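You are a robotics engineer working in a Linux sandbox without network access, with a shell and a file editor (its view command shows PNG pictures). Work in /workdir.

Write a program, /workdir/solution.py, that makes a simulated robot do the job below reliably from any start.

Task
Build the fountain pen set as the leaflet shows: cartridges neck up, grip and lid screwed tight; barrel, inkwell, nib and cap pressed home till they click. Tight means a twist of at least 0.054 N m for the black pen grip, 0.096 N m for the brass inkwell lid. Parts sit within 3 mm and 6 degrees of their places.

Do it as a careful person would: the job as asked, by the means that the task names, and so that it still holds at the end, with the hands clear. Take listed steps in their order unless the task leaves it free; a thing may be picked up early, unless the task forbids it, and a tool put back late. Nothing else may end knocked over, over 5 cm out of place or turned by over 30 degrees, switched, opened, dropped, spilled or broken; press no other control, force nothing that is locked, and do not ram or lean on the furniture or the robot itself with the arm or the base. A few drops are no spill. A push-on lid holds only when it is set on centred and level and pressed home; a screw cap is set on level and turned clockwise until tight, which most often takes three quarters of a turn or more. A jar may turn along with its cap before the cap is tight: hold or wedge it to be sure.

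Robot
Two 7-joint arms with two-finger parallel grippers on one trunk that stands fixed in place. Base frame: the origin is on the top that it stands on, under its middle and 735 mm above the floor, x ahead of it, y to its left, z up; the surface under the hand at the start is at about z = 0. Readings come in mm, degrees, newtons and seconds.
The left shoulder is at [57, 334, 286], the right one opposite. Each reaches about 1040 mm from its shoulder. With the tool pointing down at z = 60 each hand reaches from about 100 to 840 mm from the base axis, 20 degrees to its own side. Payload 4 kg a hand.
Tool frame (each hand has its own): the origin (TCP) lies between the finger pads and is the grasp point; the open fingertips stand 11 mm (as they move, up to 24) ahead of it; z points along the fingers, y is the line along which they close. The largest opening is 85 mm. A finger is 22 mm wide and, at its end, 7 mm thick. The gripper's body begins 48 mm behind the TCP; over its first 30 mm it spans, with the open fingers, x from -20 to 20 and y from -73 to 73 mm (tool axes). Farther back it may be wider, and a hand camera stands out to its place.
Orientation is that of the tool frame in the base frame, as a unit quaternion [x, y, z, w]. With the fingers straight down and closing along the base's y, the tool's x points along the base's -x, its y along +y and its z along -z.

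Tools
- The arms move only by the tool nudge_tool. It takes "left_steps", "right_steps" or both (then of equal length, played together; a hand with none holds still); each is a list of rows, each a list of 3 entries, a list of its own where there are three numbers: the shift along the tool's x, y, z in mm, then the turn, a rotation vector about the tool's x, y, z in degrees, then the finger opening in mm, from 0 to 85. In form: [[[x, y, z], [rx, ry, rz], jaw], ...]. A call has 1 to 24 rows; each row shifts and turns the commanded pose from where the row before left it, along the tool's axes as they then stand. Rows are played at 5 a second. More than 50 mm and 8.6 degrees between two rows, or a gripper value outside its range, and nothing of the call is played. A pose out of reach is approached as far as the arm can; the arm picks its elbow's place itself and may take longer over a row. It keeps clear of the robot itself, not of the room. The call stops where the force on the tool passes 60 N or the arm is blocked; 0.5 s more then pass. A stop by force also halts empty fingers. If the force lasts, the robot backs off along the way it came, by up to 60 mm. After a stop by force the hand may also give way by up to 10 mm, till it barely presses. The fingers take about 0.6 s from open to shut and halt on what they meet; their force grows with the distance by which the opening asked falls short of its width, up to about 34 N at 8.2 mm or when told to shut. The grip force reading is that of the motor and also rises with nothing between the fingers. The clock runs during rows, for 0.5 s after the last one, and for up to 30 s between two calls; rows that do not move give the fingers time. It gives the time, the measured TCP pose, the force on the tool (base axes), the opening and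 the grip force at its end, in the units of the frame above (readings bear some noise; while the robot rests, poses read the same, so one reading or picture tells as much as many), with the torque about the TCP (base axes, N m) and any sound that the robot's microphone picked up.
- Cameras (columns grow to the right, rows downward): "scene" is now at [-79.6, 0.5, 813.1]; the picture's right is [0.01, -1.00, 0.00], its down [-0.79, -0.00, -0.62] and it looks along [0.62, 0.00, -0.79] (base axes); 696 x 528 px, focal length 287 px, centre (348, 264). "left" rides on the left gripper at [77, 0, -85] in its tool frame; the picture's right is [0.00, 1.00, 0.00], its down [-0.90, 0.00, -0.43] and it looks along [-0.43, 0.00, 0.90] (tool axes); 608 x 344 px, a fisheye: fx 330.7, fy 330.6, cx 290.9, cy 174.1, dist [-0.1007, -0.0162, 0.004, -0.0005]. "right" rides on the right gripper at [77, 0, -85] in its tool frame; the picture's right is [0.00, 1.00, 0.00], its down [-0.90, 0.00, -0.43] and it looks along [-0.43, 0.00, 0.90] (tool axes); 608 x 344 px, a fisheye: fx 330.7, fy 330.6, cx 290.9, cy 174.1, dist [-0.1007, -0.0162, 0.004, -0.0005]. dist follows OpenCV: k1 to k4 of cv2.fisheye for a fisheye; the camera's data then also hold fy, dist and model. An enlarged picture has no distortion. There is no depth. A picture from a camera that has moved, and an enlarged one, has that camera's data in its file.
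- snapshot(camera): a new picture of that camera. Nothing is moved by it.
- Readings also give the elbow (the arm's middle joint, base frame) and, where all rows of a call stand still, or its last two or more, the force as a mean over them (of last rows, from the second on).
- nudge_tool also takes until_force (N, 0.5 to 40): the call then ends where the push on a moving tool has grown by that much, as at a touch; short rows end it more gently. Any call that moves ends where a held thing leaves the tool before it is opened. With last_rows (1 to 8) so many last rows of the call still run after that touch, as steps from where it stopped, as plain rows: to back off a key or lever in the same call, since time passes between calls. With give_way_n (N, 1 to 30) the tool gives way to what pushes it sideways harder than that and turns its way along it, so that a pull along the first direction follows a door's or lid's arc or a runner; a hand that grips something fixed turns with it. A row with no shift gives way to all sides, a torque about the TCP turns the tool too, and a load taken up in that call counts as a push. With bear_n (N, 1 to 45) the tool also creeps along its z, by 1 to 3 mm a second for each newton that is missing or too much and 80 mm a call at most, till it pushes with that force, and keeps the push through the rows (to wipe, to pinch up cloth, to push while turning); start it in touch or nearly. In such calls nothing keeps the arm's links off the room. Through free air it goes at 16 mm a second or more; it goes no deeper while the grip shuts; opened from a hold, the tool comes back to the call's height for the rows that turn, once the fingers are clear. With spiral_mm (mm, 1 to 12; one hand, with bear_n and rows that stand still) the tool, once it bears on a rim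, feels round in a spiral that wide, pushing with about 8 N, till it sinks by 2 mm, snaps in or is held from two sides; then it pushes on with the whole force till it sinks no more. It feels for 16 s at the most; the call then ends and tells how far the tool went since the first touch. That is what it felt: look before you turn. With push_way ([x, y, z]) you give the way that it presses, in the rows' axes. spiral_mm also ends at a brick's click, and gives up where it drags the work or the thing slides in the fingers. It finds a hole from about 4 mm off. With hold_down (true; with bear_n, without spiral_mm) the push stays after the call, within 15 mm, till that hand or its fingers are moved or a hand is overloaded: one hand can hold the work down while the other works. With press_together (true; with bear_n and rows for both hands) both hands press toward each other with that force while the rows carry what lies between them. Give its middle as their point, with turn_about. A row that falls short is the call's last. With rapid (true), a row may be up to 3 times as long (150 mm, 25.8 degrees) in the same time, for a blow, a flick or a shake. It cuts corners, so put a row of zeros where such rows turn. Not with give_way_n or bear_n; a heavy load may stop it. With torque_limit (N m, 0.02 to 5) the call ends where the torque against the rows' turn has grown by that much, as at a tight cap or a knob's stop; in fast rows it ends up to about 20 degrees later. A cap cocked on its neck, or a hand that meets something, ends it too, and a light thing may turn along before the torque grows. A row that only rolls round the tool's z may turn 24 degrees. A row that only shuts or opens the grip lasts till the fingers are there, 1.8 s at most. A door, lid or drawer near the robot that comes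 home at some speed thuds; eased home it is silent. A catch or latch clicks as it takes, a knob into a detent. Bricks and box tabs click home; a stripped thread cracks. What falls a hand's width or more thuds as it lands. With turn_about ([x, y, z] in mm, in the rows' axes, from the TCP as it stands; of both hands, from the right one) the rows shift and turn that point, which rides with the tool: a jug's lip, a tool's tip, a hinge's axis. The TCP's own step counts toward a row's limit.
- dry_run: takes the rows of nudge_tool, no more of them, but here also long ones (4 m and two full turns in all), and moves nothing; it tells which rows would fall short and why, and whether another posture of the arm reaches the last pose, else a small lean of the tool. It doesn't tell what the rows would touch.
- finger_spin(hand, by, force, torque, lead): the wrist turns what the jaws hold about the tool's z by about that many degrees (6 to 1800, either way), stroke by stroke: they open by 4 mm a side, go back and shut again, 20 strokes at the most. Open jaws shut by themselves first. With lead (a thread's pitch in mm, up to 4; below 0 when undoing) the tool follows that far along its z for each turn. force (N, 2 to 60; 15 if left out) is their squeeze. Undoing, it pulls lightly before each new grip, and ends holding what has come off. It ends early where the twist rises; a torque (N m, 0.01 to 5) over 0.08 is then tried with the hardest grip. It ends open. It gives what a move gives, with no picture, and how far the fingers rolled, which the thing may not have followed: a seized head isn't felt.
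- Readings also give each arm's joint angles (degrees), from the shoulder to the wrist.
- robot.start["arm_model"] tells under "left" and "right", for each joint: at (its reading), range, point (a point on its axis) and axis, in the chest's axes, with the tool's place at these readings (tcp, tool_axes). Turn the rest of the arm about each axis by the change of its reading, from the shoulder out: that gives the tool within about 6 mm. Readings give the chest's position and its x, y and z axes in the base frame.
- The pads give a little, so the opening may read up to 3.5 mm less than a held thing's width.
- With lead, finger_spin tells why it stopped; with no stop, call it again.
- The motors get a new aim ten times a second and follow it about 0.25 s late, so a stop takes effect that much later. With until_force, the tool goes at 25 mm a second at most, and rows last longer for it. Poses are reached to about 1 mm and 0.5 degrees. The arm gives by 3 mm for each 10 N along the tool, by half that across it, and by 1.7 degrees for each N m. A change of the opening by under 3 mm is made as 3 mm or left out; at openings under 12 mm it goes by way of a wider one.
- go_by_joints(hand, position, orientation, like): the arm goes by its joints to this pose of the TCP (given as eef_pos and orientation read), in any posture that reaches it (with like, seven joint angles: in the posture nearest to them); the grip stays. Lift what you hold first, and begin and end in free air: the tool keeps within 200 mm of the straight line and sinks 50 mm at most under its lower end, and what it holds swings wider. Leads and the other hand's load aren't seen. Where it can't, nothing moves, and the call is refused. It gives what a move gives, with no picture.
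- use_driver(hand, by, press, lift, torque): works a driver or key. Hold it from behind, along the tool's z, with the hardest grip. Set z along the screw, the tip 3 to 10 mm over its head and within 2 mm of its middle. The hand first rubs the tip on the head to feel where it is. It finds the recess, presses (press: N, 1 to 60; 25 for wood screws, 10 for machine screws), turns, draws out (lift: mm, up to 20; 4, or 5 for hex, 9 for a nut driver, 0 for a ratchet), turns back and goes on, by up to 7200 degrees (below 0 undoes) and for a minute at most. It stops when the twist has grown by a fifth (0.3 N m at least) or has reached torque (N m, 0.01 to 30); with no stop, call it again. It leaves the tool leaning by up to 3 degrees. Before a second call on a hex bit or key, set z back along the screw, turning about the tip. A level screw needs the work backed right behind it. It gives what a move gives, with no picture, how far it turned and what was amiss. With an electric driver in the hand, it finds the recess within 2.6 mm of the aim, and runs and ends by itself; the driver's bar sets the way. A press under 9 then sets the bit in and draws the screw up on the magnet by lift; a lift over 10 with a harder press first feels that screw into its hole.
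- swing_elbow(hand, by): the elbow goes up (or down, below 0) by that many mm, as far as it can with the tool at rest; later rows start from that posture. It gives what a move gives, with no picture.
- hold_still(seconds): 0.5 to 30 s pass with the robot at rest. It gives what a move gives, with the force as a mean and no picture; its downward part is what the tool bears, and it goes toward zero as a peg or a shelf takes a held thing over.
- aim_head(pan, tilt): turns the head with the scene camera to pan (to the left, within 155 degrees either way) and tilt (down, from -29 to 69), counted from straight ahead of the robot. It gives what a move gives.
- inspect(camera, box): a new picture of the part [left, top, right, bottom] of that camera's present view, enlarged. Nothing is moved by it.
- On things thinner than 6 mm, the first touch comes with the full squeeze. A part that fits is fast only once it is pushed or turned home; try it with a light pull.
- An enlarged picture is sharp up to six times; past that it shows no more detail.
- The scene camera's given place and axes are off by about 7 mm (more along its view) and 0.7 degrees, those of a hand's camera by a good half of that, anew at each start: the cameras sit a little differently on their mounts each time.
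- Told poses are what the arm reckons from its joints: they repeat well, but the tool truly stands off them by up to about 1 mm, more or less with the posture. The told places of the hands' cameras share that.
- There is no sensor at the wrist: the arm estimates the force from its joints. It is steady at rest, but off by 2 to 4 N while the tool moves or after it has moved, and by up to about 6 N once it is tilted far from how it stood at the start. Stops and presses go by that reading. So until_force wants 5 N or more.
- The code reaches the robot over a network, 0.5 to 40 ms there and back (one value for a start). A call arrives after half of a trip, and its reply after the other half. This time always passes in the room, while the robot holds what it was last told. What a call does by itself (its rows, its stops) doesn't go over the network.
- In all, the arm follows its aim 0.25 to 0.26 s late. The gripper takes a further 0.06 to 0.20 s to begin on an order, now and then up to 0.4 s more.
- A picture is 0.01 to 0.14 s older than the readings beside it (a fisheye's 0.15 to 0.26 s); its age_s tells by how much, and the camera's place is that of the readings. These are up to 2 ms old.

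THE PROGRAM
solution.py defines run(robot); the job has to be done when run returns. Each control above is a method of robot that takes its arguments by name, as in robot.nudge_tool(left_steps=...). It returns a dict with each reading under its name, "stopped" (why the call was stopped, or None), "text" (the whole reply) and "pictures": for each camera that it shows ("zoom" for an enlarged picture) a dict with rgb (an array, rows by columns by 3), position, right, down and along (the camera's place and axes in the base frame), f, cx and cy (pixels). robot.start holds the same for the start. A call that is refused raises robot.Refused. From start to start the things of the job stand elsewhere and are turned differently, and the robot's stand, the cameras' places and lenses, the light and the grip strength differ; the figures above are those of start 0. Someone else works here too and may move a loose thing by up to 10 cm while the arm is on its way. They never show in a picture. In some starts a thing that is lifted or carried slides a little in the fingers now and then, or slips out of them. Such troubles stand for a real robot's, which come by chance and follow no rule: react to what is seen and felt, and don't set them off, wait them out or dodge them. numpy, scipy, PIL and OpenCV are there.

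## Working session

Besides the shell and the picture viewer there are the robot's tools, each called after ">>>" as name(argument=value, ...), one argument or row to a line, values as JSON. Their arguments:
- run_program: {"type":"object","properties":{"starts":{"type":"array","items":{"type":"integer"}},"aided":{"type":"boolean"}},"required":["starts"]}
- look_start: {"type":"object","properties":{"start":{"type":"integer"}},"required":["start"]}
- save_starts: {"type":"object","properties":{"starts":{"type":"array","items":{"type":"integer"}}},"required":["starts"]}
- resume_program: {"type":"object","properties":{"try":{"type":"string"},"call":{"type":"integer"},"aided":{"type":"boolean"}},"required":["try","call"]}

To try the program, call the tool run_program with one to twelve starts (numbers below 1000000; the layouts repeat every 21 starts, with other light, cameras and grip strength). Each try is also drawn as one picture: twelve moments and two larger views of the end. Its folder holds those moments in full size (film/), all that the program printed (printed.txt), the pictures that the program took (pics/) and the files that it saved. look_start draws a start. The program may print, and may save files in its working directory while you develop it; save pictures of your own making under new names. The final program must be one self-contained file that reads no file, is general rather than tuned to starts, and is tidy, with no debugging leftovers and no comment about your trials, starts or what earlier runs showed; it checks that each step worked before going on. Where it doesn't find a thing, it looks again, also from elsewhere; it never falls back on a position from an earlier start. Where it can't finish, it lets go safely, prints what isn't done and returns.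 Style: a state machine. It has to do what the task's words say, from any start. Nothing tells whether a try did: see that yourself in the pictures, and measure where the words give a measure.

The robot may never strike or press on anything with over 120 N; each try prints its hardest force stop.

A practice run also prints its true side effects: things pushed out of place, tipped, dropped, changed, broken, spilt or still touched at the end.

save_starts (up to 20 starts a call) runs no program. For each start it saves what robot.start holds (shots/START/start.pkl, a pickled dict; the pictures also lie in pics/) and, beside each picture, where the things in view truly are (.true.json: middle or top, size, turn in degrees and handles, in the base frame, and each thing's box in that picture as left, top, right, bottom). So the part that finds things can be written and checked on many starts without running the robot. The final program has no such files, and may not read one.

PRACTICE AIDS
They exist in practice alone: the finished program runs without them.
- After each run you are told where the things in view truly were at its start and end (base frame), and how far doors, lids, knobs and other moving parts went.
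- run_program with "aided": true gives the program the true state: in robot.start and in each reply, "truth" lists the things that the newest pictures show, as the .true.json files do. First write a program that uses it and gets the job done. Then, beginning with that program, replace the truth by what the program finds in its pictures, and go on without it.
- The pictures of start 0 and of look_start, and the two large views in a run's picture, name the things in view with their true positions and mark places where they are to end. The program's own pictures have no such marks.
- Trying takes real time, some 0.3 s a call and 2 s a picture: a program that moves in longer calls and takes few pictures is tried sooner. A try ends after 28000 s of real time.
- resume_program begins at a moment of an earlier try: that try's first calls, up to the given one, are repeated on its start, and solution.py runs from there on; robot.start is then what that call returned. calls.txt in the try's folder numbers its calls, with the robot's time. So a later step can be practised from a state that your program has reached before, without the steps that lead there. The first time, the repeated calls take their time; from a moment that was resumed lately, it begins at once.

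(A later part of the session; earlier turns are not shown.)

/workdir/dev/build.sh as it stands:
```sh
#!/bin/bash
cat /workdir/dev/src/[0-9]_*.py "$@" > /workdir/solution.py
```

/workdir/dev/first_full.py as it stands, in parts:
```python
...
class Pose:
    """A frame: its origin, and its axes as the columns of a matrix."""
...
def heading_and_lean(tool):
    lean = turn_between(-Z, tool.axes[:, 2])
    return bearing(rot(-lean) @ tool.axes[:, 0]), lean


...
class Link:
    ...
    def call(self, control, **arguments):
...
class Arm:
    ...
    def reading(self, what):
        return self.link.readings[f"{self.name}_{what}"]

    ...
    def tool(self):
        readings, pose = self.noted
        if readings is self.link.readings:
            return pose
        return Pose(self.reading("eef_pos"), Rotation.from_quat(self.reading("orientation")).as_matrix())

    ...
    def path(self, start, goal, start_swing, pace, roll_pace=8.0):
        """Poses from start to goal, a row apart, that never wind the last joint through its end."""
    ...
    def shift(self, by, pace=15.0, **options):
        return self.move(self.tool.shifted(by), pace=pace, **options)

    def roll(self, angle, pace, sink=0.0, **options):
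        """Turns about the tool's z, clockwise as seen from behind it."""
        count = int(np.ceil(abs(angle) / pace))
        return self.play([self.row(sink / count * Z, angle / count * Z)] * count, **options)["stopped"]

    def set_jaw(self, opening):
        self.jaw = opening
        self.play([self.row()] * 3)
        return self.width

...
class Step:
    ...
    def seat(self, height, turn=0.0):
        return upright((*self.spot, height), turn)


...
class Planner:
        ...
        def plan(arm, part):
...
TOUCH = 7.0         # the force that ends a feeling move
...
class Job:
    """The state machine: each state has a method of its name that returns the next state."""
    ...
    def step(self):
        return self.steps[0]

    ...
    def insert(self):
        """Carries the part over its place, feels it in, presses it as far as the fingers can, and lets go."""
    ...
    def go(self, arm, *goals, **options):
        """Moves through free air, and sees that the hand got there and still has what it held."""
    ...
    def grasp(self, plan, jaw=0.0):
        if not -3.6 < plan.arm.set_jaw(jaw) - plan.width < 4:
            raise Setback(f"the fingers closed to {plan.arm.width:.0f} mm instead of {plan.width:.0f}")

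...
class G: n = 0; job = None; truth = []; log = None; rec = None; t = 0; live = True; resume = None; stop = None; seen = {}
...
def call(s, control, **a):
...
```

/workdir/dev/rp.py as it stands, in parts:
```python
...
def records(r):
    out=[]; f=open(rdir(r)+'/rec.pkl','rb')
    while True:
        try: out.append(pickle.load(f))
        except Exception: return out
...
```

View /workdir/runs/026_start0/film.png

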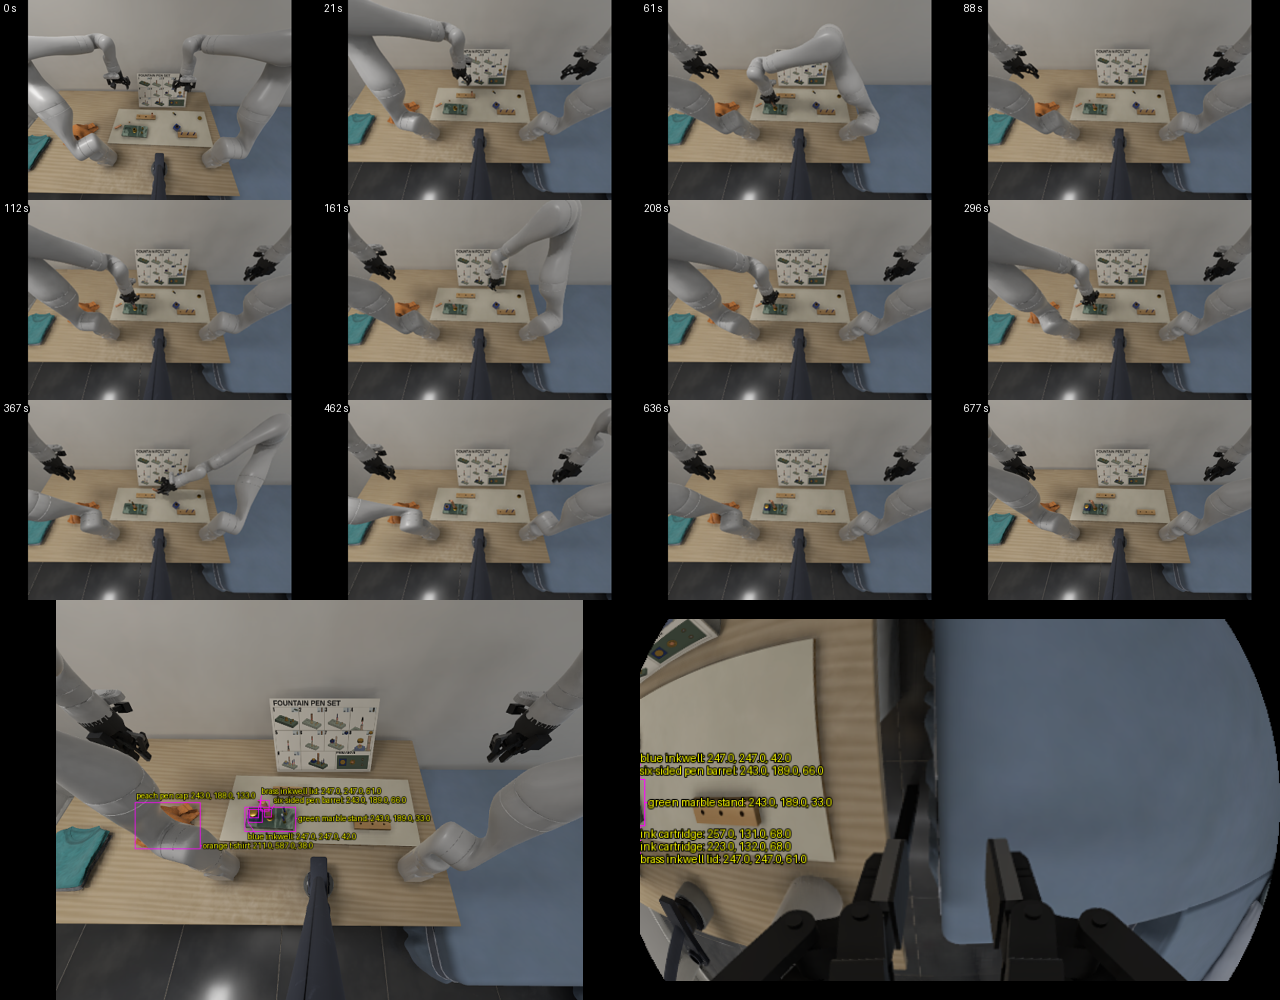

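```bash
cd /workdir && cat > dev/lg.sh <<'EOF'
#!/bin/bash
# lg.sh RUN FROM TO [q]  (q: hide plain moves)
f=$(ls -d /workdir/runs/$1* | head -1)/log.txt
awk -v a=${2:-0} -v b=${3:-99999} '$1>=a && $1<=b' $f | grep -v 'keep stand\|== SURVEY' | { if [ -n "$4" ]; then grep -v '  \. .* w [0-9.]* *$'; else cat; fi; } | sed 's/stopped in row//; s/(left hand): the//; s/(right hand): the//; s/ \+/ /g; s/until_force/uf/; s/ \. nudge//; s/force on the tool changed.*as mu[a-z]*/TOUCH/' | cut -c1-170
EOF
chmod +x dev/lg.sh; dev/lg.sh 026 201 999 q | grep -v 'host off\|== '; dev/lg.sh 026 375 392; python3 - <<'EOF'
import sys; sys.path.insert(0,'/workdir/dev')
from rp import *
R=[x for x in records('026') if x[0]=='call' and 'left_elbow' in x[4]]
for a in('left','right'): print(a,[ (x[1],round(x[4][a+'_elbow'][2])) for x in R[::22]], min(x[4][a+'_elbow'][2] for x in R))
print([(x[1],[ (o['name'][-6:],o['yaw']) for o in x[4]['truth'] if 'barrel' in o['name']]) for x in R if x[1] in(178,186,199,212,250,420) ])
EOF
```

```text
 202 337 l 8 {'uf': 7.0} [245.9 187.9 157. ] F [ 1.5 -0.7 1.1] w 8.4 8 TOUCH 
 202 337 feel_in True foot 111.8
 204 339 l 2 [245.9 187.7 155.9] F [ 0.3 -0.4 14.4] w 8.4 ['heard: snap']
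 205 339 press True goal 155.2 idle -0.6
 210 344 seated nib proud 0.1 err [ 1.2 -0.3 0.2] tilt 0/0 yaw -93.6/-93.0
 213 348 plan pick right at [300. 306.4 35.7] swing 57 lean 8 cost 3.3 open 32
 217 356 keep cap 0.70 [293.7 307.8 17.2] err [-1.4 2.2 0.2] tilt 90/90 yaw 123.8/-146.0
 217 356 plan pick right at [294.6 306.5 35.7] swing 57 lean 8 cost 2.8 open 32
 221 364 plan pass [350. 0. 130.] left at [350. 48.1 147.4] swing -124 lean 49 cost 5.0 open 32
 224 368 in_hand cap 0.60 moved [-0.4 0. -0. ] [16.2 0. 2.3] err [0.7 1.6 0.3] tilt 49/49 yaw 89.6/180.0
 224 368 plan pass [347.5 0.1 128.8] left at [347.8 48. 145.9] swing -107 lean 49 cost 4.3 open 32
 227 375 offered cap moved [ 0.1 1.1 -1.5] [-18.5 0. -2.8] err [1.6 0.5 1.4] tilt 49/49 yaw 89.9/180.0
 227 375 plan pass [347.5 0.1 128.8] left at [348.6 46.9 146.9] swing -126 lean 49 cost 5.1 open 32
 230 378 offered cap moved [-0.2 -0.2 0.2] [ 1. -0.1 -0. ] err [1.4 0.5 1.1] tilt 49/49 yaw 90.1/180.0
 230 378 plan pass [347.5 0.1 128.8] left at [348.4 46.9 146.6] swing -125 lean 49 cost 4.8 open 32
 238 395 in_hand cap 0.53 moved [-0.6 -0.2 -0. ] [ 0.5 -0.7 -3.5] err [ 1.5 -0.3 1.1] tilt 1/1 yaw -90.1/-93.0
 241 398 in_hand cap 0.52 moved [ 0. -0.1 -0. ] [ 0.1 0. -0. ] err [ 1.5 -0.4 1.3] tilt 0/1 yaw -93.1/-96.0
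 244 407 l 3 {'uf': 7.0} [246.6 188.9 155. ] F [1.3 0.3 3.1] w 16.7 3 TOUCH 
 244 407 feel_in True foot 99.9
 246 409 l 2 [247.1 188.4 152.9] F [-0.7 0.7 19.4] w 16.7 ['heard: snap']
 247 410 press True goal 152.1 idle 0.5
 252 415 seated cap proud -1.3 err [-0. 1.4 -1.3] tilt 1/1 yaw -93.4/-96.0
 256 420 plan pick right at [ 276.8 -127.6 46.5] swing 5 lean 8 cost 2.3 open 58
 259 425 keep inkwell 0.86 [ 273.7 -129.6 9. ] err [-1.3 1.4 0. ] tilt 0/0 yaw 49.3/139.0
 259 425 plan pick right at [ 275.7 -127.2 46.5] swing 5 lean 8 cost 1.7 open 58
 266 437 in_hand inkwell 0.81 moved [-0.3 0.1 0.1] [-0.2 -0.1 0. ] err [-1.8 0.4 -0.4] tilt 0/0 yaw 86.4/176.0
 268 441 r 7 {'uf': 7.0} [246.3 250.3 67.2] F [ 1.4 -2.7 2.6] w 42.0 6 TOUCH 
 269 444 r 3 {'bear_n': 10, 'spiral_mm': 3} [246.6 250.3 61. ] F [ 2.1 -2.9 2.2] w 42.0 3 (right hand): it sank and bears again, or is held fro 
 269 444 feel_in True foot 14.5
 274 448 r 2 [246.9 250.1 59.8] F [ 0.2 -11.4 24.7] w 42.0 ['heard: snap']
 275 449 press True goal 59.6 idle -0.4
 280 454 seated inkwell proud -0.6 err [-1.9 0.9 -0.6] tilt 1/0 yaw -93.1/177.0
 284 463 plan pick right at [ 366.6 -333.4 36. ] swing -0 lean 0 cost 1.1 open 48
 287 467 keep lid 0.79 [ 367.5 -332. 9.1] err [-0.5 1. -0.4] tilt 0/0 yaw 0.0/-166.0
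 287 467 plan pick right at [ 367.5 -332. 36. ] swing -0 lean 0 cost 0.8 open 48
 295 482 in_hand lid 0.66 moved [-0.3 -0. -0.1] [-0.2 -0.3 0. ] err [-0.8 1.1 -0.4] tilt 0/0 yaw 71.1/-95.0
 298 485 in_hand lid 0.67 moved [-0.1 0. -0.1] [-0.1 -0.2 0. ] err [-2. 1. -0.3] tilt 1/0 yaw 71.6/-95.0
 300 488 feel_in True foot 48.9
 302 491 plan strokes 30.0 right at [246.1 247.8 80.9] swing 14 lean 0 cost 4.5 open 42
 305 493 seated lid proud 3.4 err [-1.6 0.9 -1.1] tilt 2/0 yaw -93.3/-96.0
 356 571 r 14 {'torque_limit': 0.25} [245.5 247.7 80.8] F [-0.2 -0.7 -0.5] w 31.7 13 torque grew by the amount asked; t 
 360 575 r 14 {'torque_limit': 0.25} [245.7 247.8 80.8] F [-0.6 -1. 0.5] w 31.7 3 torque grew by the amount asked; th ['heard: pop']
 361 577 r 3 [245.7 247.8 80.7] F [-0.4 -1.1 0.4] w 41.6 ['heard: snap']
 366 581 seated lid proud 0.1 err [-2.4 1.7 -0.4] tilt 0/0 yaw -92.3/-94.0
 371 591 plan pick left at [ 220.9 -205. 71.2] swing 71 lean 0 cost 1.3 open 23
 374 598 keep cartridge 2 0.76 [ 222.5 -206.5 9. ] err [ 0.5 0.5 -0.5] tilt 0/0 yaw -91.9/-91.0
 374 598 plan pick left at [ 222.5 -206.5 71.2] swing 71 lean 0 cost 1.0 open 23
 381 609 in_hand cartridge 2 0.50 moved [-0.9 -0.3 -0. ] [ 0.1 -0.7 -0. ] err [ 0.7 0.4 -1.5] tilt 1/0 yaw -138.6/-138.0
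 384 612 in_hand cartridge 2 0.49 moved [0.2 0. 0. ] [-0. 0.2 -0. ] err [-0. -0.1 -0.8] tilt 0/0 yaw -138.3/-138.0
 386 615 l 14 {'uf': 7.0} [258.6 129.2 114.1] F [1.8 0.3 3.1] w 7.3 4 TOUCH 
 387 622 l 3 {'bear_n': 10, 'spiral_mm': 3} [256.3 131.3 91.9] F [ 1.5 -0.2 1.5] w 7.3 3 (left hand): it sank and bears again, or is held from 
 387 622 feel_in True foot 20.7
 391 626 press True goal 92.2 idle 1.8
 396 631 seated cartridge 2 proud 2.7 err [ 1.2 -1.2 1.2] tilt 0/0 yaw -93.8/-138.0
 399 636 plan pick left at [ 219.5 -249.9 71.2] swing 73 lean 0 cost 1.4 open 23
 404 647 keep cartridge 3 0.74 [ 221.6 -251.3 9. ] err [ 0.6 0.7 -0.5] tilt 0/0 yaw -91.9/-91.0
 404 647 plan pick left at [ 221.6 -251.3 71.2] swing 73 lean 0 cost 1.0 open 23
 411 658 in_hand cartridge 3 0.57 moved [ 0.4 -0.2 0. ] [ 0.1 0.4 -0. ] err [ 0.3 1. -0.1] tilt 1/1 yaw -153.5/-153.0
 413 664 feel_in True foot 21.4
 416 666 press True goal 92.2 idle 1.9
 421 672 seated cartridge 3 proud 0.4 err [ 0.3 -0.2 -1.1] tilt 0/0 yaw -93.2/-153.0
 422 677 END cpu 67
 375 602 l 11 {'uf': 12.0} [ 222.5 -206.3 70.4] F [0. 1.2 2.9] w 23.5 
 376 603 l 3 [ 222.5 -206.3 70.3] F [0.1 1.3 3. ] w 7.3 
 377 604 l 4 {'uf': 25} [ 221.9 -206.9 90.9] F [0.6 0.4 1.4] w 7.3 
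 378 606 l 3 [ 223.1 -206.3 122.1] F [ 1.8 -0.5 1.2] w 7.3 
 378 606 == INSERT cartridge 2
 379 608 l 11 [259.8 133.2 129.6] F [1.4 1.1 2.7] w 7.3 
 381 609 in_hand cartridge 2 0.50 moved [-0.9 -0.3 -0. ] [ 0.1 -0.7 -0. ] err [ 0.7 0.4 -1.5] tilt 1/0 yaw -138.6/-138.0
 381 609 host off stand [ 0. -0. 0.] [0. 0. 0.]
 382 611 l 1 [258.6 129.7 129.2] F [1.8 2.1 1.9] w 7.3 
 384 612 in_hand cartridge 2 0.49 moved [0.2 0. 0. ] [-0. 0.2 -0. ] err [-0. -0.1 -0.8] tilt 0/0 yaw -138.3/-138.0
 384 612 host off stand [ 0. 0. -0.] [0. 0. 0.]
 385 614 l 2 [258.3 129.9 117.4] F [1. 1.3 1. ] w 7.3 
 386 615 l 14 {'uf': 7.0} [258.6 129.2 114.1] F [1.8 0.3 3.1] w 7.3 4 TOUCH 
 387 622 l 3 {'bear_n': 10, 'spiral_mm': 3} [256.3 131.3 91.9] F [ 1.5 -0.2 1.5] w 7.3 3 (left hand): it sank and bears again, or is held from 
 387 622 feel_in True foot 20.7
 388 623 l 2 [256.4 131.2 91.9] F [ 0. 0.9 10.5] w 7.3 
 389 624 l 2 [256.6 131.1 91.9] F [-1.3 1.9 19.6] w 7.3 
 390 625 l 2 [257.2 130.2 91.6] F [-0.6 1.3 24.4] w 7.3 
 391 626 l 1 [257. 130.5 91.7] F [ 2.4 -0.9 6.7] w 7.3 
 391 626 press True goal 92.2 idle 1.8
 392 627 l 3 [256.8 130.7 91.6] F [1.9 0.2 1.2] w 15.2 
left [(0, 643), (39, 705), (65, 595), (89, 704), (115, 705), (142, 703), (164, 687), (188, 702), (218, 680), (245, 701), (272, 631), (300, 631), (323, 631), (345, 631), (368, 631), (395, 696)] 478.1
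right [(0, 681), (39, 584), (65, 704), (89, 704), (115, 625), (142, 704), (164, 704), (188, 704), (218, 448), (245, 677), (272, 436), (300, 499), (323, 521), (345, 543), (368, 704), (395, 704)] 435.9
[(178, [('barrel', -94.0)]), (186, [('barrel', -89.0)]), (199, [('barrel', -89.0)]), (250, [('barrel', -90.0)]), (420, [('barrel', -90.0)])]
```

```bash
cd /workdir && cat dev/e14.py dev/e15.py | head -40; for r in 018 019; do echo == $r; cut -c1-260 runs/${r}_start0/printed.txt | head -24; done
```

```text
def run(robot):
    d=D(robot); d.sc=SC; d.jaw['left']=28; d.jaw['right']=0
    h='right'; P=np.array([246.3,246.5,0]); y0=-92.9; z=85
    for i in range(12):
        d.grip(h,41); d.go(h,P+[0,0,z],down(y0+55)); d.grip(h,0)
        r=robot.nudge_tool(right_steps=[[[0,0,0.05],[0,0,6.1],0]]*18,torque_limit=0.06); d.show(h,'stroke %d'%i,r); d.tr('lid','inkwell','stand'); z=d.truth['lid']['foot_top_z'][0]+27
        if r['stopped']: break
    for t in (0.12,0.12,0.16,0.2,0.3):
        d.grip(h,41); d.go(h,P+[0,0,z],down(y0+30)); d.grip(h,0)
        r=robot.nudge_tool(right_steps=[[[0,0,0],[0,0,2],0]]*24,torque_limit=t); d.show(h,'tight %s'%t,r); print(Rot.from_matrix(down(y0+30).T@d.pose(h)[1]).as_rotvec()*57.3); d.tr('lid','inkwell','stand')
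    d.grip(h,50); d.go(h,P+[0,0,115],down(y0)); d.zoomat(h,P+[0,0,60],25,'l0'); d.go(h,P+[0,0,220])
def run(robot):
    d=D(robot); d.sc=SC; d.jaw['left']=28; d.jaw['right']=41
    h='right'; P=np.array([246.3,246.5,0]); y0=-92.9; z=85; tight=0
    d.grip(h,41)
    for i in range(16):
        d.go(h,P+[0,0,z],down(y0+55)); q=d.last['right_joint angles'][6]
        r=robot.finger_spin(hand=h,by=110,force=15,torque=0.14,lead=2); d.show(h,'spin %d q7 %.0f -> %.0f'%(i,q,r['right_joint angles'][6]),r); d.tr('lid','inkwell'); z=d.truth['lid']['foot_top_z'][0]+27
        if r['stopped']: tight+=1
        if tight==2: break
    for t in (0.18,0.22,0.3,0.4):
        d.go(h,P+[0,0,z],down(y0+30)); q=d.last['right_joint angles'][6]
        r=robot.finger_spin(hand=h,by=30,force=15,torque=t,lead=2); d.show(h,'tight %s q7 %.0f -> %.0f'%(t,q,r['right_joint angles'][6]),r); d.tr('lid','inkwell','stand','cap')
    d.grip(h,50); d.go(h,P+[0,0,115],down(y0)); d.zoomat(h,P+[0,0,60],25,'l0'); d.go(h,P+[0,0,220])
== 018
grip right 41 41.6 0.0 [0.4, -1.1, 0.1] [245.6, 248.3, 83.5] 
416.3 spin 0 q7 92 -> -6 p [245.1, 246.8, 84.0] q [0.961, 0.275, 0.002, 0.002] F [0.8, -1.7, 1.1] T [0.22, 0.12, -0.04] w 48.4 g 0.1 fingers rolled: 110.0 | strokes: 2
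   truth blue inkwell [247.0, 246.0, 42.0] 177.0 0 [22.0, 62.0] {}
   truth brass inkwell lid [247.0, 246.0, 64.0] 84.0 0 [58.0, 71.0] {}
427.4 spin 1 q7 99 -> -4 p [244.0, 245.8, 85.4] q [0.96, 0.279, -0.002, -0.002] F [0.0, -1.3, 1.5] T [0.17, 0.02, -0.02] w 47.5 g 0.0 fingers rolled: 110.0 | strokes: 2
   truth blue inkwell [247.0, 246.0, 42.0] 177.0 0 [22.0, 62.0] {}
   truth brass inkwell lid [247.0, 246.0, 63.0] -26.0 0 [57.0, 70.0] {}
436.9 spin 2 q7 102 -> -4 p [244.8, 246.4, 83.6] q [0.961, 0.276, 0.0, -0.001] F [-0.3, -0.6, -0.1] T [0.17, 0.02, -0.13] w 32.3 g 33.7 heard: pop | fingers rolled: 110.0 | strokes: 2 | stopped: it has come off its thread and is still held
   truth blue inkwell [247.0, 246.0, 42.0] 176.0 0 [22.0, 62.0] {}
   truth brass inkwell lid [247.0, 246.0, 63.0] -137.0 0 [56.0, 69.0] {}
448.1 spin 3 q7 102 -> -4 p [245.2, 246.9, 84.0] q [0.962, 0.274, -0.002, 0.001] F [-0.6, -1.6, -0.4] T [0.2, 0.08, -0.02] w 48.0 g 0.1 fingers rolled: 110.0 | strokes: 2
   truth blue inkwell [247.0, 246.0, 42.0] 177.0 0 [22.0, 62.0] {}
   truth brass inkwell lid [247.0, 246.0, 62.0] 117.0 0 [56.0, 69.0] {}
459.4 spin 4 q7 103 -> -3 p [244.7, 246.5, 81.8] q [0.96, 0.279, 0.0, 0.001] F [0.1, 0.0, -1.3] T [0.14, 0.02, -0.19] w 48.0 g 0.0 fingers rolled: 110.0 | strokes: 2
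   truth blue inkwell [247.0, 246.0, 42.0] 177.0 0 [22.0, 62.0] {}
   truth brass inkwell lid [247.0, 246.0, 62.0] 6.0 0 [55.0, 68.0] {}
471.6 spin 5 q7 103 -> -3 p [245.9, 247.1, 81.4] q [0.961, 0.276, 0.002, 0.0] F [1.0, -0.6, -0.5] T [0.05, 0.19, -0.01] w 48.4 g 0.0 fingers rolled: 110.0 | strokes: 2
   truth blue inkwell [247.0, 246.0, 42.0] 177.0 0 [22.0, 62.0] {}
   truth brass inkwell lid [247.0, 246.0, 61.0] -104.0 0 [54.0, 67.0] {}
489.2 spin 6 q7 104 -> 86 p [245.8, 247.0, 81.8] q [0.468, 0.884, 0.001, 0.002] F [-0.4, -1.3, -0.8] T [0.1, 0.04, -0.07] w 48.4 g 0.1 fingers rolled: 41.0 | strokes: 2 | stopped: the twist at the wrist rose to the torque asked for
   truth blue inkwell [247.0, 246.0, 42.0] 177.0 0 [22.0, 62.0] {}
   truth brass inkwell lid [247.0, 246.0, 61.0] -158.0 0 [54.0, 67.0] {}
500.4 tight 0.18 q7 79 -> 70 p [246.1, 246.3, 81.0] q [0.591, 0.806, -0.002, 0.0] F [0.0, -0.8, 0.8] T [0.14, 0.05, -0.03] w 31.7 g 33.7 fingers rolled: 1.0 | strokes: 2 | stopped: it has come off its thread and is still held
   truth green marble stand [244.0, 188.0, 33.0] -93.0 0 [9.0, 57.0] {}
== 019
grip right 41 41.6 0.0 [0.4, -1.1, 0.1] [245.6, 248.3, 83.5] 
416.6 spin 0 q7 92 -> -5 p [245.0, 246.4, 85.1] q [0.961, 0.278, -0.001, 0.0] F [0.1, -1.9, 0.4] T [0.23, 0.11, -0.04] w 48.4 g 0.1 fingers rolled: 110.0 | strokes: 2
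   truth blue inkwell [247.0, 246.0, 42.0] 177.0 0 [22.0, 62.0] {}
   truth brass inkwell lid [247.0, 246.0, 64.0] 84.0 0 [58.0, 71.0] {}
427.7 spin 1 q7 98 -> -4 p [245.9, 246.7, 85.5] q [0.961, 0.276, 0.0, 0.0] F [-0.4, -1.4, -0.5] T [0.16, -0.01, -0.05] w 47.5 g 0.0 fingers rolled: 110.0 | strokes: 2
   truth blue inkwell [247.0, 246.0, 42.0] 177.0 0 [22.0, 62.0] {}
   truth brass inkwell lid [247.0, 246.0, 63.0] -27.0 0 [57.0, 70.0] {}
439.0 spin 2 q7 101 -> -3 p [245.8, 246.8, 83.4] q [0.961, 0.278, 0.001, 0.001] F [-0.9, -0.4, 0.6] T [0.02, -0.04, 0.0] w 48.4 g 0.0 fingers rolled: 110.0 | strokes: 2
   truth blue inkwell [247.0, 246.0, 42.0] 177.0 0 [22.0, 62.0] {}
   truth brass inkwell lid [247.0, 246.0, 63.0] -137.0 0 [56.0, 69.0] {}
442.4 go right [246.3 246.5  83. ] err [-0.7  0.5  1.9] [ 0.07 -0.15 -0.13] F [0.6, -2.0, 1.3] T [0.22, 0.2, -0.09] w 41.6 g 0.0 
450.2 spin 3 q7 102 -> -4 p [246.3, 247.2, 84.1] q [0.962, 0.274, 0.0, -0.001] F [-0.1, -1.8, -0.5] T [0.27, 0.14, -0.01] w 48.4 g 0.0 fingers rolled: 110.0 | strokes: 2
   truth blue inkwell [247.0, 246.0, 42.0] 177.0 0 [22.0, 62.0] {}
   truth brass inkwell lid [247.0, 246.0, 62.0] 113.0 0 [56.0, 69.0] {}
461.1 spin 4 q7 103 -> -3 p [246.5, 247.2, 82.4] q [0.961, 0.277, 0.0, 0.0] F [0.9, -2.6, -0.4] T [0.39, 0.18, -0.01] w 47.5 g 0.1 fingers rolled: 110.0 | strokes: 2
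   truth blue inkwell [247.0, 246.0, 42.0] 177.0 0 [22.0, 62.0] {}
   truth brass inkwell lid [247.0, 246.0, 62.0] 3.0 0 [55.0, 68.0] {}
472.1 spin 5 q7 103 -> -3 p [246.1, 246.6, 82.9] q [0.961, 0.276, -0.001, -0.001] F [-1.5, -0.6, 1.4] T [0.04, -0.14, 0.0] w 48.4 g 0.0 fingers rolled: 110.0 | strokes: 2
   truth blue inkwell [247.0, 246.0, 42.0] 177.0 0 [22.0, 62.0] {}
   truth brass inkwell lid [247.0, 246.0, 61.0] -108.0 0 [55.0, 68.0] {}
489.2 spin 6 q7 103 -> 92 p [245.7, 247.3, 81.6] q [0.416, 0.909, 0.0, -0.001] F [-0.2, -1.3, -0.6] T [0.11, 0.06, -0.08] w 48.4 g 0.1 fingers rolled: 42.0 | strokes: 2 | stopped: the twist at the wrist rose to the torque asked for
   truth blue inkwell [247.0, 246.0, 42.0] 177.0 0 [22.0, 62.0] {}
   truth brass inkwell lid [247.0, 246.0, 61.0] -159.0 0 [54.0, 67.0] {}
501.9 spin 7 q7 103 -> 101 p [246.5, 246.4, 81.3] q [0.346, 0.938, 0.001, -0.002] F [1.5, 0.0, -0.4] T [-0.12, 0.29, -0.08] w 47.5 g 0.1 fingers rolled: 2.0 | strokes: 2 | stopped: the twist at the wrist rose to the torque asked for
```

```bash
cd /workdir && python3 - <<'EOF'
import sys; sys.path.insert(0,'/workdir/dev')
from rp import *
R={x[1]:x for x in records('026') if x[0]=='call'}
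for n in list(range(351,363)):
    r=R[n][4]; t=Pose(r['right_eef_pos'],Rotation.from_quat(r['right_orientation']).as_matrix())
    print(n,r['time_s'],'%.1f'%heading_and_lean(t)[0],r['right_torque'],r['right_force'],r['right_grasp_force'],r['stopped'],[(o['name'][-7:],o['yaw'],o['centre'][2]) for o in r['truth'] if 'inkwell' in o['name']])
print(R[360][4]['text'][:700]); print(R[170][4]['text'][:600])
EOF
```

```text
351 559.3 116.4 [0.13, -0.11, -0.04] [0.7, 0.5, -0.5] 33.9 None [('inkwell', 177.0, 42.0), ('ell lid', -34.0, 61.0)]
352 562.6 76.5 [0.16, 0.03, -0.03] [3.0, -1.3, 0.6] 34.3 None [('inkwell', 177.0, 42.0), ('ell lid', -74.0, 61.0)]
353 563.9 76.5 [0.14, 0.19, 0.0] [0.4, -0.8, 0.8] 0.1 None [('inkwell', 177.0, 42.0), ('ell lid', -74.0, 61.0)]
354 565.1 117.1 [0.03, 0.11, 0.0] [0.1, -0.6, -0.3] 0.1 None [('inkwell', 177.0, 42.0), ('ell lid', -74.0, 61.0)]
355 566.4 116.7 [-0.02, -0.02, -0.04] [-0.9, -0.6, 0.5] 34.0 None [('inkwell', 177.0, 42.0), ('ell lid', -74.0, 61.0)]
356 571.0 85.5 [0.16, 0.05, -0.17] [-0.2, -0.7, -0.5] 33.9 stopped in row 13 (right hand): the torque grew by the amount asked; the commanded pose is now the measured one [('inkwell', 177.0, 42.0), ('ell lid', -94.0, 61.0)]
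357 572.3 85.5 [0.16, 0.03, -0.05] [-0.1, -0.8, -0.4] 0.0 None [('inkwell', 177.0, 42.0), ('ell lid', -94.0, 61.0)]
358 573.2 117.1 [0.18, 0.12, -0.05] [0.4, -1.5, 0.1] 0.0 None [('inkwell', 177.0, 42.0), ('ell lid', -94.0, 61.0)]
359 574.5 117.1 [0.21, 0.14, -0.01] [-1.0, -3.5, 1.1] 33.9 None [('inkwell', 177.0, 42.0), ('ell lid', -94.0, 61.0)]
360 575.4 114.7 [0.18, 0.09, -0.09] [-0.6, -1.0, 0.5] 34.0 stopped in row 3 (right hand): the torque grew by the amount asked; the commanded pose is now the measured one [('inkwell', 178.0, 42.0), ('ell lid', -94.0, 61.0)]
361 576.9 114.7 [0.18, 0.09, -0.08] [-0.4, -1.1, 0.4] 0.1 None [('inkwell', 178.0, 42.0), ('ell lid', -94.0, 61.0)]
362 578.0 114.7 [0.2, 0.09, -0.09] [-0.4, -1.2, 0.5] 0.0 None [('inkwell', 178.0, 42.0), ('ell lid', -94.0, 61.0)]
time_s: 575.4
left_eef_pos: [330.8, 539.3, 300.5]
left_orientation: [1.0, -0.001, 0.002, 0.0]
left_force: [1.4, 0.8, 0.5]
left_torque: [-0.09, 0.39, -0.01]
left_gripper_width: 29.7
left_grasp_force: 0.2
left_joint angles: [77.3, -35.6, 79.0, 103.4, 35.1, 85.2, -3.9]
left_elbow: [17.1, 567.1, 631.0]
right_eef_pos: [245.7, 247.8, 80.8]
right_orientation: [0.539, 0.842, 0.0, 0.0]
right_force: [-0.6, -1.0, 0.5]
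right_torque: [0.18, 0.09, -0.09]
right_gripper_width: 31.7
right_grasp_force: 34.0
right_joint angles: [52.8, 60.4, -45.5, 65.8, 41.6, 69.3, 17.9]
right_elbow: [285.8, -45.1, 498.0]
right joints allow a turn about the tool's z of: [250.0, -170.0]
chest position: [-0.0, 0.0, 285.8]
chest 
time_s: 280.9
left_eef_pos: [246.2, 188.3, 137.1]
left_orientation: [0.952, 0.306, -0.002, 0.001]
left_force: [0.2, 1.1, 0.8]
left_mean force: [0.23, 1.14, 0.68]
left_torque: [-0.21, 0.02, -0.06]
left_gripper_width: 19.1
left_grasp_force: 0.1
left_joint angles: [52.9, 7.0, 17.9, 138.0, -4.0, 35.4, -67.6]
left_elbow: [96.1, 291.1, 703.0]
right_eef_pos: [330.3, -538.8, 299.8]
right_orientation: [1.0, 0.0, -0.001, -0.001]
right_force: [-0.4, 0.0, -1.1]
right_mean force: [-0.38, 0.0, -1.12]
right_torque: [0.01, 0.05, -0.11]
right_gripper_width: 30.4
right_grasp_force: 0.1
right_joint angles: [-40.
```

```bash
cd /workdir && cat > /tmp/x.py <<'EOF'
_tw=Job.twist
def tw(s,plan,angle):
    arm=plan.arm
    if s.step.part!='lid': return _tw(s,plan,angle)
    st=arm.tool
    while not _tw(s,plan,angle): arm.set_jaw(plan.opening); s.go(arm,st,roll_pace=20)
    for mode,down,lim,pace in [('n',0,.25,3)]*5+[('n',2,.25,3)]*5+[('n',2,.2,1.5)]*5+[('n',0,.2,1.5)]*4+[('f',0,.12,0)]*4:
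        arm.set_jaw(plan.opening); s.go(arm,st,roll_pace=20); s.link.sounds.clear()
        if mode=='n':
            s.grasp(plan)
            if down: arm.shift(-down*Z)
            f=arm.upthrust; h=heading_and_lean(arm.tool)[0]; t0=arm.reading('torque')[2]; r=arm.roll(24*pace if pace<3 else 40,pace,torque_limit=lim)
        else:
            f=0; h=heading_and_lean(arm.tool)[0]; t0=0; r=s.link.call('finger_spin',hand=arm.name,by=20,force=25,torque=lim)['stopped']
        h2=heading_and_lean(arm.tool)[0]; t1=arm.reading('torque')[2]; snd=list(s.link.sounds); arm.set_jaw(plan.opening)
        print(mode,down,lim,pace,'F %.1f turned %.1f T %.2f %.2f %.2f'%(f,h-h2,t0,t1,arm.reading('torque')[2]),(r or '')[-75:-45],snd,s.link.sounds,[(o['yaw']) for o in G.truth if 'inkwell' in o['name'] or 'stand' in o['name']])
    raise SystemExit
Job.twist=tw
EOF
python3 dev/rp.py resume 026 screw 300 "$(cat /tmp/x.py)"; grep -n '^30[0-3] ' runs/026_start0/calls.txt; tail -3 runs/026_start0/calls.txt
```

```text
resume at call 302
300:300 488.5 s nudge_tool
301:301 489.8 s nudge_tool
302:302 490.9 s nudge_tool
303:303 491.8 s nudge_tool
420 671.8 s hold_still
421 671.8 s inspect
422 676.7 s nudge_tool
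```

>>> resume_program(
  try="026_start0",
  call=302,
  aided=true,
)

```text
start 0: the program ran to its end; ended at 748 s after 175 calls; force stops 0; side effects: none; picture: runs/027_start0/film.png
truly, at the start (base frame, mm): green marble stand middle [243.0, 188.0, 33.0], turned -93.0 degrees; ink cartridge middle [223.0, -162.0, 46.0], turned -91.0 degrees; ink cartridge middle [222.0, -207.0, 46.0], turned -91.0 degrees; ink cartridge middle [221.0, -252.0, 46.0], turned -91.0 degrees; six-sided pen barrel middle [368.0, 62.0, 44.0], turned -91.0 degrees; black pen grip middle [407.0, -123.0, 16.0], turned -137.0 degrees; gold pen nib middle [371.0, 172.0, 30.0], turned -91.0 degrees; peach pen cap middle [280.0, 328.0, 17.0], turned -146.0 degrees; blue inkwell middle [275.0, -131.0, 29.0], turned 139.0 degrees; brass inkwell lid middle [368.0, -333.0, 16.0], turned -166.0 degrees; pen set leaflet middle [578.0, -19.0, 133.0], turned -90.0 degrees; cream craft board middle [297.0, -6.0, 12.0], turned -91.0 degrees
truly, at the end (base frame, mm): green marble stand middle [244.0, 190.0, 33.0], turned -93.0 degrees; ink cartridge middle [244.0, 190.0, 78.0], turned -89.0 degrees; ink cartridge middle [221.0, -251.0, 46.0], turned -91.0 degrees; six-sided pen barrel middle [244.0, 190.0, 66.0], turned -90.0 degrees; black pen grip middle [244.0, 190.0, 112.0], turned -102.0 degrees; gold pen nib middle [244.0, 190.0, 136.0], turned -94.0 degrees; peach pen cap middle [243.0, 189.0, 133.0], turned -96.0 degrees; blue inkwell middle [247.0, 248.0, 42.0], turned 177.0 degrees; brass inkwell lid middle [247.0, 248.0, 61.0], turned -95.0 degrees; cream craft board middle [297.0, -6.0, 12.0], turned -91.0 degrees; orange t-shirt middle [211.0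, 587.0, 38.0], its own corners (two of the hem, then the upper outer ends) [[138.0, 587.0, 1.0], [210.0, 601.0, 1.0], [264.0, 494.0, 1.0], [162.0, 672.0, 1.0]], the middle of its top edge [290.0, 578.0, 7.0], 19% lying open; pen set leaflet middle [578.0, -19.0, 133.0], turned -90.0 degrees
n 0 0.25 3 F 0.2 turned 8.6 T -0.02 -0.01 -0.04 torque grew by the amount aske ['pop'] ['pop', 'snap'] [-93.0, 176.0, -97.0]
n 0 0.25 3 F 0.1 turned 4.0 T -0.04 -0.17 -0.06 torque grew by the amount aske [] [] [-93.0, 176.0, -95.0]
n 0 0.25 3 F -0.1 turned 3.5 T -0.07 -0.16 -0.05 torque grew by the amount aske [] [] [-93.0, 176.0, -95.0]
n 0 0.25 3 F -1.8 turned 3.7 T -0.04 -0.10 -0.04 torque grew by the amount aske [] [] [-93.0, 176.0, -96.0]
n 0 0.25 3 F -0.7 turned 3.7 T -0.09 -0.17 -0.04 torque grew by the amount aske [] [] [-93.0, 176.0, -95.0]
n 2 0.25 3 F 3.4 turned 3.8 T -0.07 -0.21 -0.14 torque grew by the amount aske [] [] [-93.0, 176.0, -95.0]
n 2 0.25 3 F 3.1 turned 3.8 T -0.10 -0.07 0.06 torque grew by the amount aske [] [] [-93.0, 175.0, -96.0]
n 2 0.25 3 F 3.5 turned 4.1 T -0.04 -0.19 -0.06 torque grew by the amount aske [] [] [-93.0, 175.0, -96.0]
n 2 0.25 3 F 1.5 turned 3.1 T 0.01 -0.09 0.04 torque grew by the amount aske [] [] [-93.0, 175.0, -96.0]
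n 2 0.25 3 F 2.7 turned 3.2 T -0.08 -0.27 -0.13 torque grew by the amount aske [] [] [-93.0, 175.0, -95.0]
n 2 0.2 1.5 F 2.5 turned 2.7 T -0.07 -0.10 0.00 torque grew by the amount aske [] [] [-93.0, 175.0, -97.0]
n 2 0.2 1.5 F 2.9 turned 2.7 T -0.14 -0.12 -0.01 torque grew by the amount aske [] [] [-93.0, 175.0, -96.0]
n 2 0.2 1.5 F 2.8 turned 2.5 T -0.09 -0.18 -0.07 torque grew by the amount aske [] [] [-93.0, 175.0, -96.0]
n 2 0.2 1.5 F 2.6 turned 3.0 T -0.06 -0.02 0.01 torque grew by the amount aske [] [] [-93.0, 176.0, -97.0]
n 2 0.2 1.5 F 3.3 turned 3.1 T -0.06 -0.15 -0.08 torque grew by the amount aske [] [] [-93.0, 176.0, -96.0]
n 0 0.2 1.5 F -0.8 turned 2.4 T -0.13 -0.10 -0.05 torque grew by the amount aske [] [] [-93.0, 176.0, -97.0]
n 0 0.2 1.5 F 0.1 turned 3.6 T -0.15 -0.01 -0.01 torque grew by the amount aske [] [] [-93.0, 176.0, -96.0]
n 0 0.2 1.5 F 0.4 turned 3.3 T -0.03 -0.16 -0.05 torque grew by the amount aske [] [] [-93.0, 176.0, -96.0]
n 0 0.2 1.5 F 1.0 turned 3.2 T -0.05 -0.10 -0.05 torque grew by the amount aske [] [] [-93.0, 176.0, -97.0]
f 0 0.12 0 F 0.0 turned 1.7 T 0.00 0.08 0.08  [] [] [-93.0, 178.0, -94.0]
f 0 0.12 0 F 0.0 turned -0.2 T 0.00 -0.07 -0.07  ['pop'] ['pop'] [-93.0, 178.0, -93.0]
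f 0 0.12 0 F 0.0 turned 7.1 T 0.00 -0.03 -0.04 the tw [] [] [-93.0, 178.0, -95.0]
f 0 0.12 0 F 0.0 turned 6.0 T 0.00 -0.08 -0.09 the tw [] [] [-93.0, 177.0, -95.0]
dev stop
```

```bash
cd /workdir && grep -n -B2 -A1 heard runs/027_start0/log.txt | cut -c1-230; python3 - <<'EOF'
import sys; sys.path.insert(0,'/workdir/dev')
from rp import *
R=[x for x in records('027') if x[0]=='call']
for x in R[-14:]+R[54:66]: print(x[1],x[2],[l for l in x[4]['text'].splitlines() if l.startswith(('heard','stopped','fingers'))],[(o['yaw'],o['tilt'],o['foot_top_z'][0]) for o in x[4]['truth'] if 'inkwell' in o['name']])
EOF
```

```text
30- 329   529    . nudge r 3  [245.2 248.2  82.9] F [ 0.5 -1.8  0.5] w 42.0  
31- 330   531    . nudge r 4  [245.  247.9  81.7] F [-1.1 -3.  -0.7] w 42.0  
32: 331   532    . nudge r 3  [245.1 247.7  81.7] F [ 0.2 -0.2 -0.4] w 31.7  ['heard: pop']
33- 332   533    . nudge r 4  [245.3 247.9  81.5] F [ 1.7  1.6 -0.5] w 31.7  
34: 333   536    . nudge r 3  [245.7 247.5  82.1] F [ 0.   0.9 -1.3] w 42.0  ['heard: snap']
35- 334   537    . nudge r 4  [245.7 247.6  83. ] F [-0.8 -0.4 -0.2] w 42.0  
--
59- 358   576    . nudge r 1  [246.3 248.   81.7] F [-1.5 -1.1 -0.5] w 42.5  
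60- 359   578    . nudge r 3  [245.1 247.3  81.4] F [-2.9 -3.1  0.2] w 31.9  
61: 360   580    . nudge r 14 {'torque_limit': 0.25} [245.8 247.9  81.5] F [-1.1 -2.3  0. ] w 31.9 stopped in row 4 (right hand): the torque grew by the amount asked; th ['heard: pop']
62: 361   581    . nudge r 3  [245.8 247.8  81.5] F [-0.4 -2.7 -0.3] w 42.0  ['heard: snap']
63- 362   582    . nudge r 3  [245.8 247.8  81.5] F [-0.4 -2.7 -0.3] w 42.0  
--
167- 466   706    . nudge r 3  [245.9 247.7  81.3] F [ 0.8 -1.5 -0.1] w 41.6  
168- 467   706    . nudge r 1  [245.9 247.7  81.3] F [-0.1 -2.   0.3] w 41.6  
169: 468   716    . finge r 0 {'by': 20, 'force': 25, 'torque': 0.12} [245.7 247.6  80.7] F [-0.2 -2.   0. ] w 31.7 it has come off its thread and is still held ['heard: pop']
170- 469   717    . nudge r 3  [245.7 247.6  80.6] F [ 0.1 -2.1 -0.1] w 41.6  
464 finger_spin ['fingers rolled: 1.0', 'stopped: it has come off its thread and is still held'] [(178.0, 0, 22.0), (-94.0, 0, 54.0)]
465 nudge_tool [] [(178.0, 0, 22.0), (-94.0, 0, 54.0)]
466 nudge_tool [] [(178.0, 0, 22.0), (-94.0, 0, 54.0)]
467 nudge_tool [] [(178.0, 0, 22.0), (-94.0, 0, 54.0)]
468 finger_spin ['heard: pop', 'fingers rolled: 0.0', 'stopped: it has come off its thread and is still held'] [(178.0, 0, 22.0), (-93.0, 0, 54.0)]
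469 nudge_tool [] [(178.0, 0, 22.0), (-93.0, 0, 54.0)]
470 nudge_tool [] [(178.0, 0, 22.0), (-93.0, 0, 54.0)]
471 nudge_tool [] [(178.0, 0, 22.0), (-93.0, 0, 54.0)]
472 finger_spin ['fingers rolled: 2.0', 'stopped: the twist at the wrist rose to the torque asked for'] [(178.0, 0, 22.0), (-95.0, 0, 54.0)]
473 nudge_tool [] [(178.0, 0, 22.0), (-95.0, 0, 54.0)]
474 nudge_tool [] [(178.0, 0, 22.0), (-95.0, 0, 54.0)]
475 nudge_tool [] [(178.0, 0, 22.0), (-95.0, 0, 54.0)]
476 finger_spin ['fingers rolled: 2.0', 'stopped: the twist at the wrist rose to the torque asked for'] [(177.0, 0, 22.0), (-95.0, 0, 54.0)]
477 nudge_tool [] [(177.0, 0, 22.0), (-95.0, 0, 54.0)]
356 nudge_tool ['stopped in row 6 (right hand): the torque grew by the amount asked; the commanded pose is now the measured one'] [(177.0, 0, 22.0), (-88.0, 0, 54.0)]
357 nudge_tool [] [(177.0, 0, 22.0), (-88.0, 0, 54.0)]
358 nudge_tool [] [(177.0, 0, 22.0), (-88.0, 0, 54.0)]
359 nudge_tool [] [(177.0, 0, 22.0), (-88.0, 0, 54.0)]
360 nudge_tool ['heard: pop', 'stopped in row 4 (right hand): the torque grew by the amount asked; the commanded pose is now the measured one'] [(176.0, 0, 22.0), (-97.0, 0, 54.0)]
361 nudge_tool ['heard: snap'] [(176.0, 0, 22.0), (-97.0, 0, 54.0)]
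362 nudge_tool [] [(176.0, 0, 22.0), (-97.0, 0, 54.0)]
363 nudge_tool [] [(176.0, 0, 22.0), (-97.0, 0, 54.0)]
364 nudge_tool [] [(176.0, 0, 22.0), (-97.0, 0, 54.0)]
365 nudge_tool ['stopped in row 3 (right hand): the torque grew by the amount asked; the commanded pose is now the measured one'] [(176.0, 0, 22.0), (-95.0, 0, 54.0)]
366 nudge_tool [] [(176.0, 0, 22.0), (-95.0, 0, 54.0)]
367 nudge_tool [] [(176.0, 0, 22.0), (-95.0, 0, 54.0)]
```

```bash
cd /workdir && tail -2 runs/027_start0/calls.txt; cat > /tmp/x.py <<'EOF'
def sc(s):
    arm=s.arms[1]; arm.jaw=42; G.n=477
    s.world.built['lid']=s.step.seat(s.step.home)
    arm.shift(40*Z); arm.set_jaw(0); idle=arm.upthrust
    arm.shift(-40*Z,pace=2,until_force=7)
    for k in range(6): arm.shift(-2*Z,pace=1.5); print(arm.tool.origin,arm.upthrust-idle,s.link.sounds)
    arm.shift(30*Z); print(s.link.sounds)
    raise SystemExit
Job.screw=sc
EOF
python3 dev/rp.py resume 026 screw 300 "$(cat /tmp/x.py)"
```

```text
476 746.9 s finger_spin
477 748.2 s nudge_tool
resume at call 302
```

>>> resume_program(
  try="027_start0",
  call=477,
  aided=true,
)

```text
start 0: the program ran to its end; ended at 761 s after 10 calls; force stops 0; side effects: none; picture: runs/028_start0/film.png
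truly, at the start (base frame, mm): green marble stand middle [243.0, 188.0, 33.0], turned -93.0 degrees; ink cartridge middle [223.0, -162.0, 46.0], turned -91.0 degrees; ink cartridge middle [222.0, -207.0, 46.0], turned -91.0 degrees; ink cartridge middle [221.0, -252.0, 46.0], turned -91.0 degrees; six-sided pen barrel middle [368.0, 62.0, 44.0], turned -91.0 degrees; black pen grip middle [407.0, -123.0, 16.0], turned -137.0 degrees; gold pen nib middle [371.0, 172.0, 30.0], turned -91.0 degrees; peach pen cap middle [280.0, 328.0, 17.0], turned -146.0 degrees; blue inkwell middle [275.0, -131.0, 29.0], turned 139.0 degrees; brass inkwell lid middle [368.0, -333.0, 16.0], turned -166.0 degrees; pen set leaflet middle [578.0, -19.0, 133.0], turned -90.0 degrees; cream craft board middle [297.0, -6.0, 12.0], turned -91.0 degrees
truly, at the end (base frame, mm): green marble stand middle [244.0, 190.0, 33.0], turned -93.0 degrees; ink cartridge middle [222.0, -206.0, 46.0], turned -91.0 degrees; ink cartridge middle [221.0, -251.0, 46.0], turned -91.0 degrees; six-sided pen barrel middle [244.0, 190.0, 66.0], turned -90.0 degrees; peach pen cap middle [243.0, 189.0, 133.0], turned -96.0 degrees; blue inkwell middle [247.0, 248.0, 42.0], turned 177.0 degrees; brass inkwell lid middle [247.0, 248.0, 61.0], turned -95.0 degrees; cream craft board middle [297.0, -6.0, 12.0], turned -91.0 degrees; orange t-shirt middle [211.0, 587.0, 38.0], its own corners (two of the hem, then the upper outer ends) [[138.0, 587.0, 1.0], [210.0, 601.0, 1.0], [264.0, 494.0, 1.0], [162.0, 672.0, 1.0]], the middle of its top edge [290.0, 578.0, 7.0], 19% lying open; pen set leaflet middle [578.0, -19.0, 133.0], turned -90.0 degrees
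[246.1 248.   90.7] 4.1000000000000005 []
[246.1 248.   90.7] 7.4 []
[246.1 248.   90.6] 10.5 []
[246.1 248.1  90.6] 13.6 []
[246.1 248.1  90.6] 16.8 []
[246.1 248.2  90.6] 19.8 []
[]
dev stop
```

```bash
cd /workdir && cat > /tmp/x.py <<'EOF'
def sc(s):
    arm=s.arms[1]; arm.jaw=42; G.n=477
    s.world.built['lid']=s.step.seat(s.step.home)
    st=arm.tool
    s.arms[1].set_jaw(0); idle=arm.upthrust
    for k in range(4): arm.shift(1.5*Z,pace=1.5); print(arm.tool.origin,arm.upthrust-idle,s.link.sounds,[(o['tilt'],o['foot_top_z'][0]) for o in G.truth if 'inkwell' in o['name'] or 'stand' in o['name']])
    arm.shift(-6*Z,pace=1.5); arm.set_jaw(42)
    arm.shift(40*Z); arm.set_jaw(0); idle=arm.upthrust
    arm.shift(-40*Z,pace=2,until_force=7)
    for k in range(8): arm.shift(-3.5*Z,pace=1.5); print(arm.tool.origin,arm.upthrust-idle,s.link.sounds)
    arm.shift(50*Z); print(s.link.sounds)
    raise SystemExit
Job.screw=sc
EOF
python3 dev/rp.py resume 026 screw 300 "$(cat /tmp/x.py)"
```

```text
resume at call 302
```

>>> resume_program(
  try="027_start0",
  call=477,
  aided=true,
)

```text
start 0: the program ran to its end; ended at 772 s after 19 calls; force stops 0; side effects: none; picture: runs/029_start0/film.png
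truly, at the start (base frame, mm): green marble stand middle [243.0, 188.0, 33.0], turned -93.0 degrees; ink cartridge middle [223.0, -162.0, 46.0], turned -91.0 degrees; ink cartridge middle [222.0, -207.0, 46.0], turned -91.0 degrees; ink cartridge middle [221.0, -252.0, 46.0], turned -91.0 degrees; six-sided pen barrel middle [368.0, 62.0, 44.0], turned -91.0 degrees; black pen grip middle [407.0, -123.0, 16.0], turned -137.0 degrees; gold pen nib middle [371.0, 172.0, 30.0], turned -91.0 degrees; peach pen cap middle [280.0, 328.0, 17.0], turned -146.0 degrees; blue inkwell middle [275.0, -131.0, 29.0], turned 139.0 degrees; brass inkwell lid middle [368.0, -333.0, 16.0], turned -166.0 degrees; pen set leaflet middle [578.0, -19.0, 133.0], turned -90.0 degrees; cream craft board middle [297.0, -6.0, 12.0], turned -91.0 degrees
truly, at the end (base frame, mm): green marble stand middle [244.0, 190.0, 33.0], turned -93.0 degrees; ink cartridge middle [222.0, -206.0, 46.0], turned -91.0 degrees; ink cartridge middle [221.0, -251.0, 46.0], turned -91.0 degrees; six-sided pen barrel middle [244.0, 190.0, 66.0], turned -90.0 degrees; peach pen cap middle [243.0, 189.0, 133.0], turned -96.0 degrees; blue inkwell middle [247.0, 249.0, 42.0], turned 177.0 degrees; brass inkwell lid middle [247.0, 249.0, 61.0], turned -96.0 degrees; cream craft board middle [297.0, -6.0, 12.0], turned -91.0 degrees; orange t-shirt middle [211.0, 587.0, 38.0], its own corners (two of the hem, then the upper outer ends) [[138.0, 587.0, 1.0], [210.0, 601.0, 1.0], [264.0, 494.0, 1.0], [162.0, 672.0, 1.0]], the middle of its top edge [290.0, 578.0, 7.0], 19% lying open; pen set leaflet middle [578.0, -19.0, 133.0], turned -90.0 degrees
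[245.5 248.2  81.7] -1.5999999999999999 [] [(0, 9.0), (0, 22.0), (0, 54.0)]
[245.3 248.2  83.3] -1.9000000000000001 [] [(0, 9.0), (0, 24.0), (0, 56.0)]
[245.5 248.3  85.6] -2.3000000000000003 [] [(0, 9.0), (0, 26.0), (0, 58.0)]
[245.3 248.1  87.6] -2.4000000000000004 [] [(0, 9.0), (0, 28.0), (0, 60.0)]
[246.3 248.4  92. ] 4.2 []
[246.5 248.6  91.8] 10.3 []
[246.5 248.6  91.7] 16.400000000000002 []
[247.  249.   91.4] 20.3 []
[246.8 249.   91.2] 25.2 []
[246.1 248.3  90.4] 30.1 []
[246.1 248.4  90.3] 36.3 []
[246.1 248.6  90.3] 41.0 []
[]
dev stop
```

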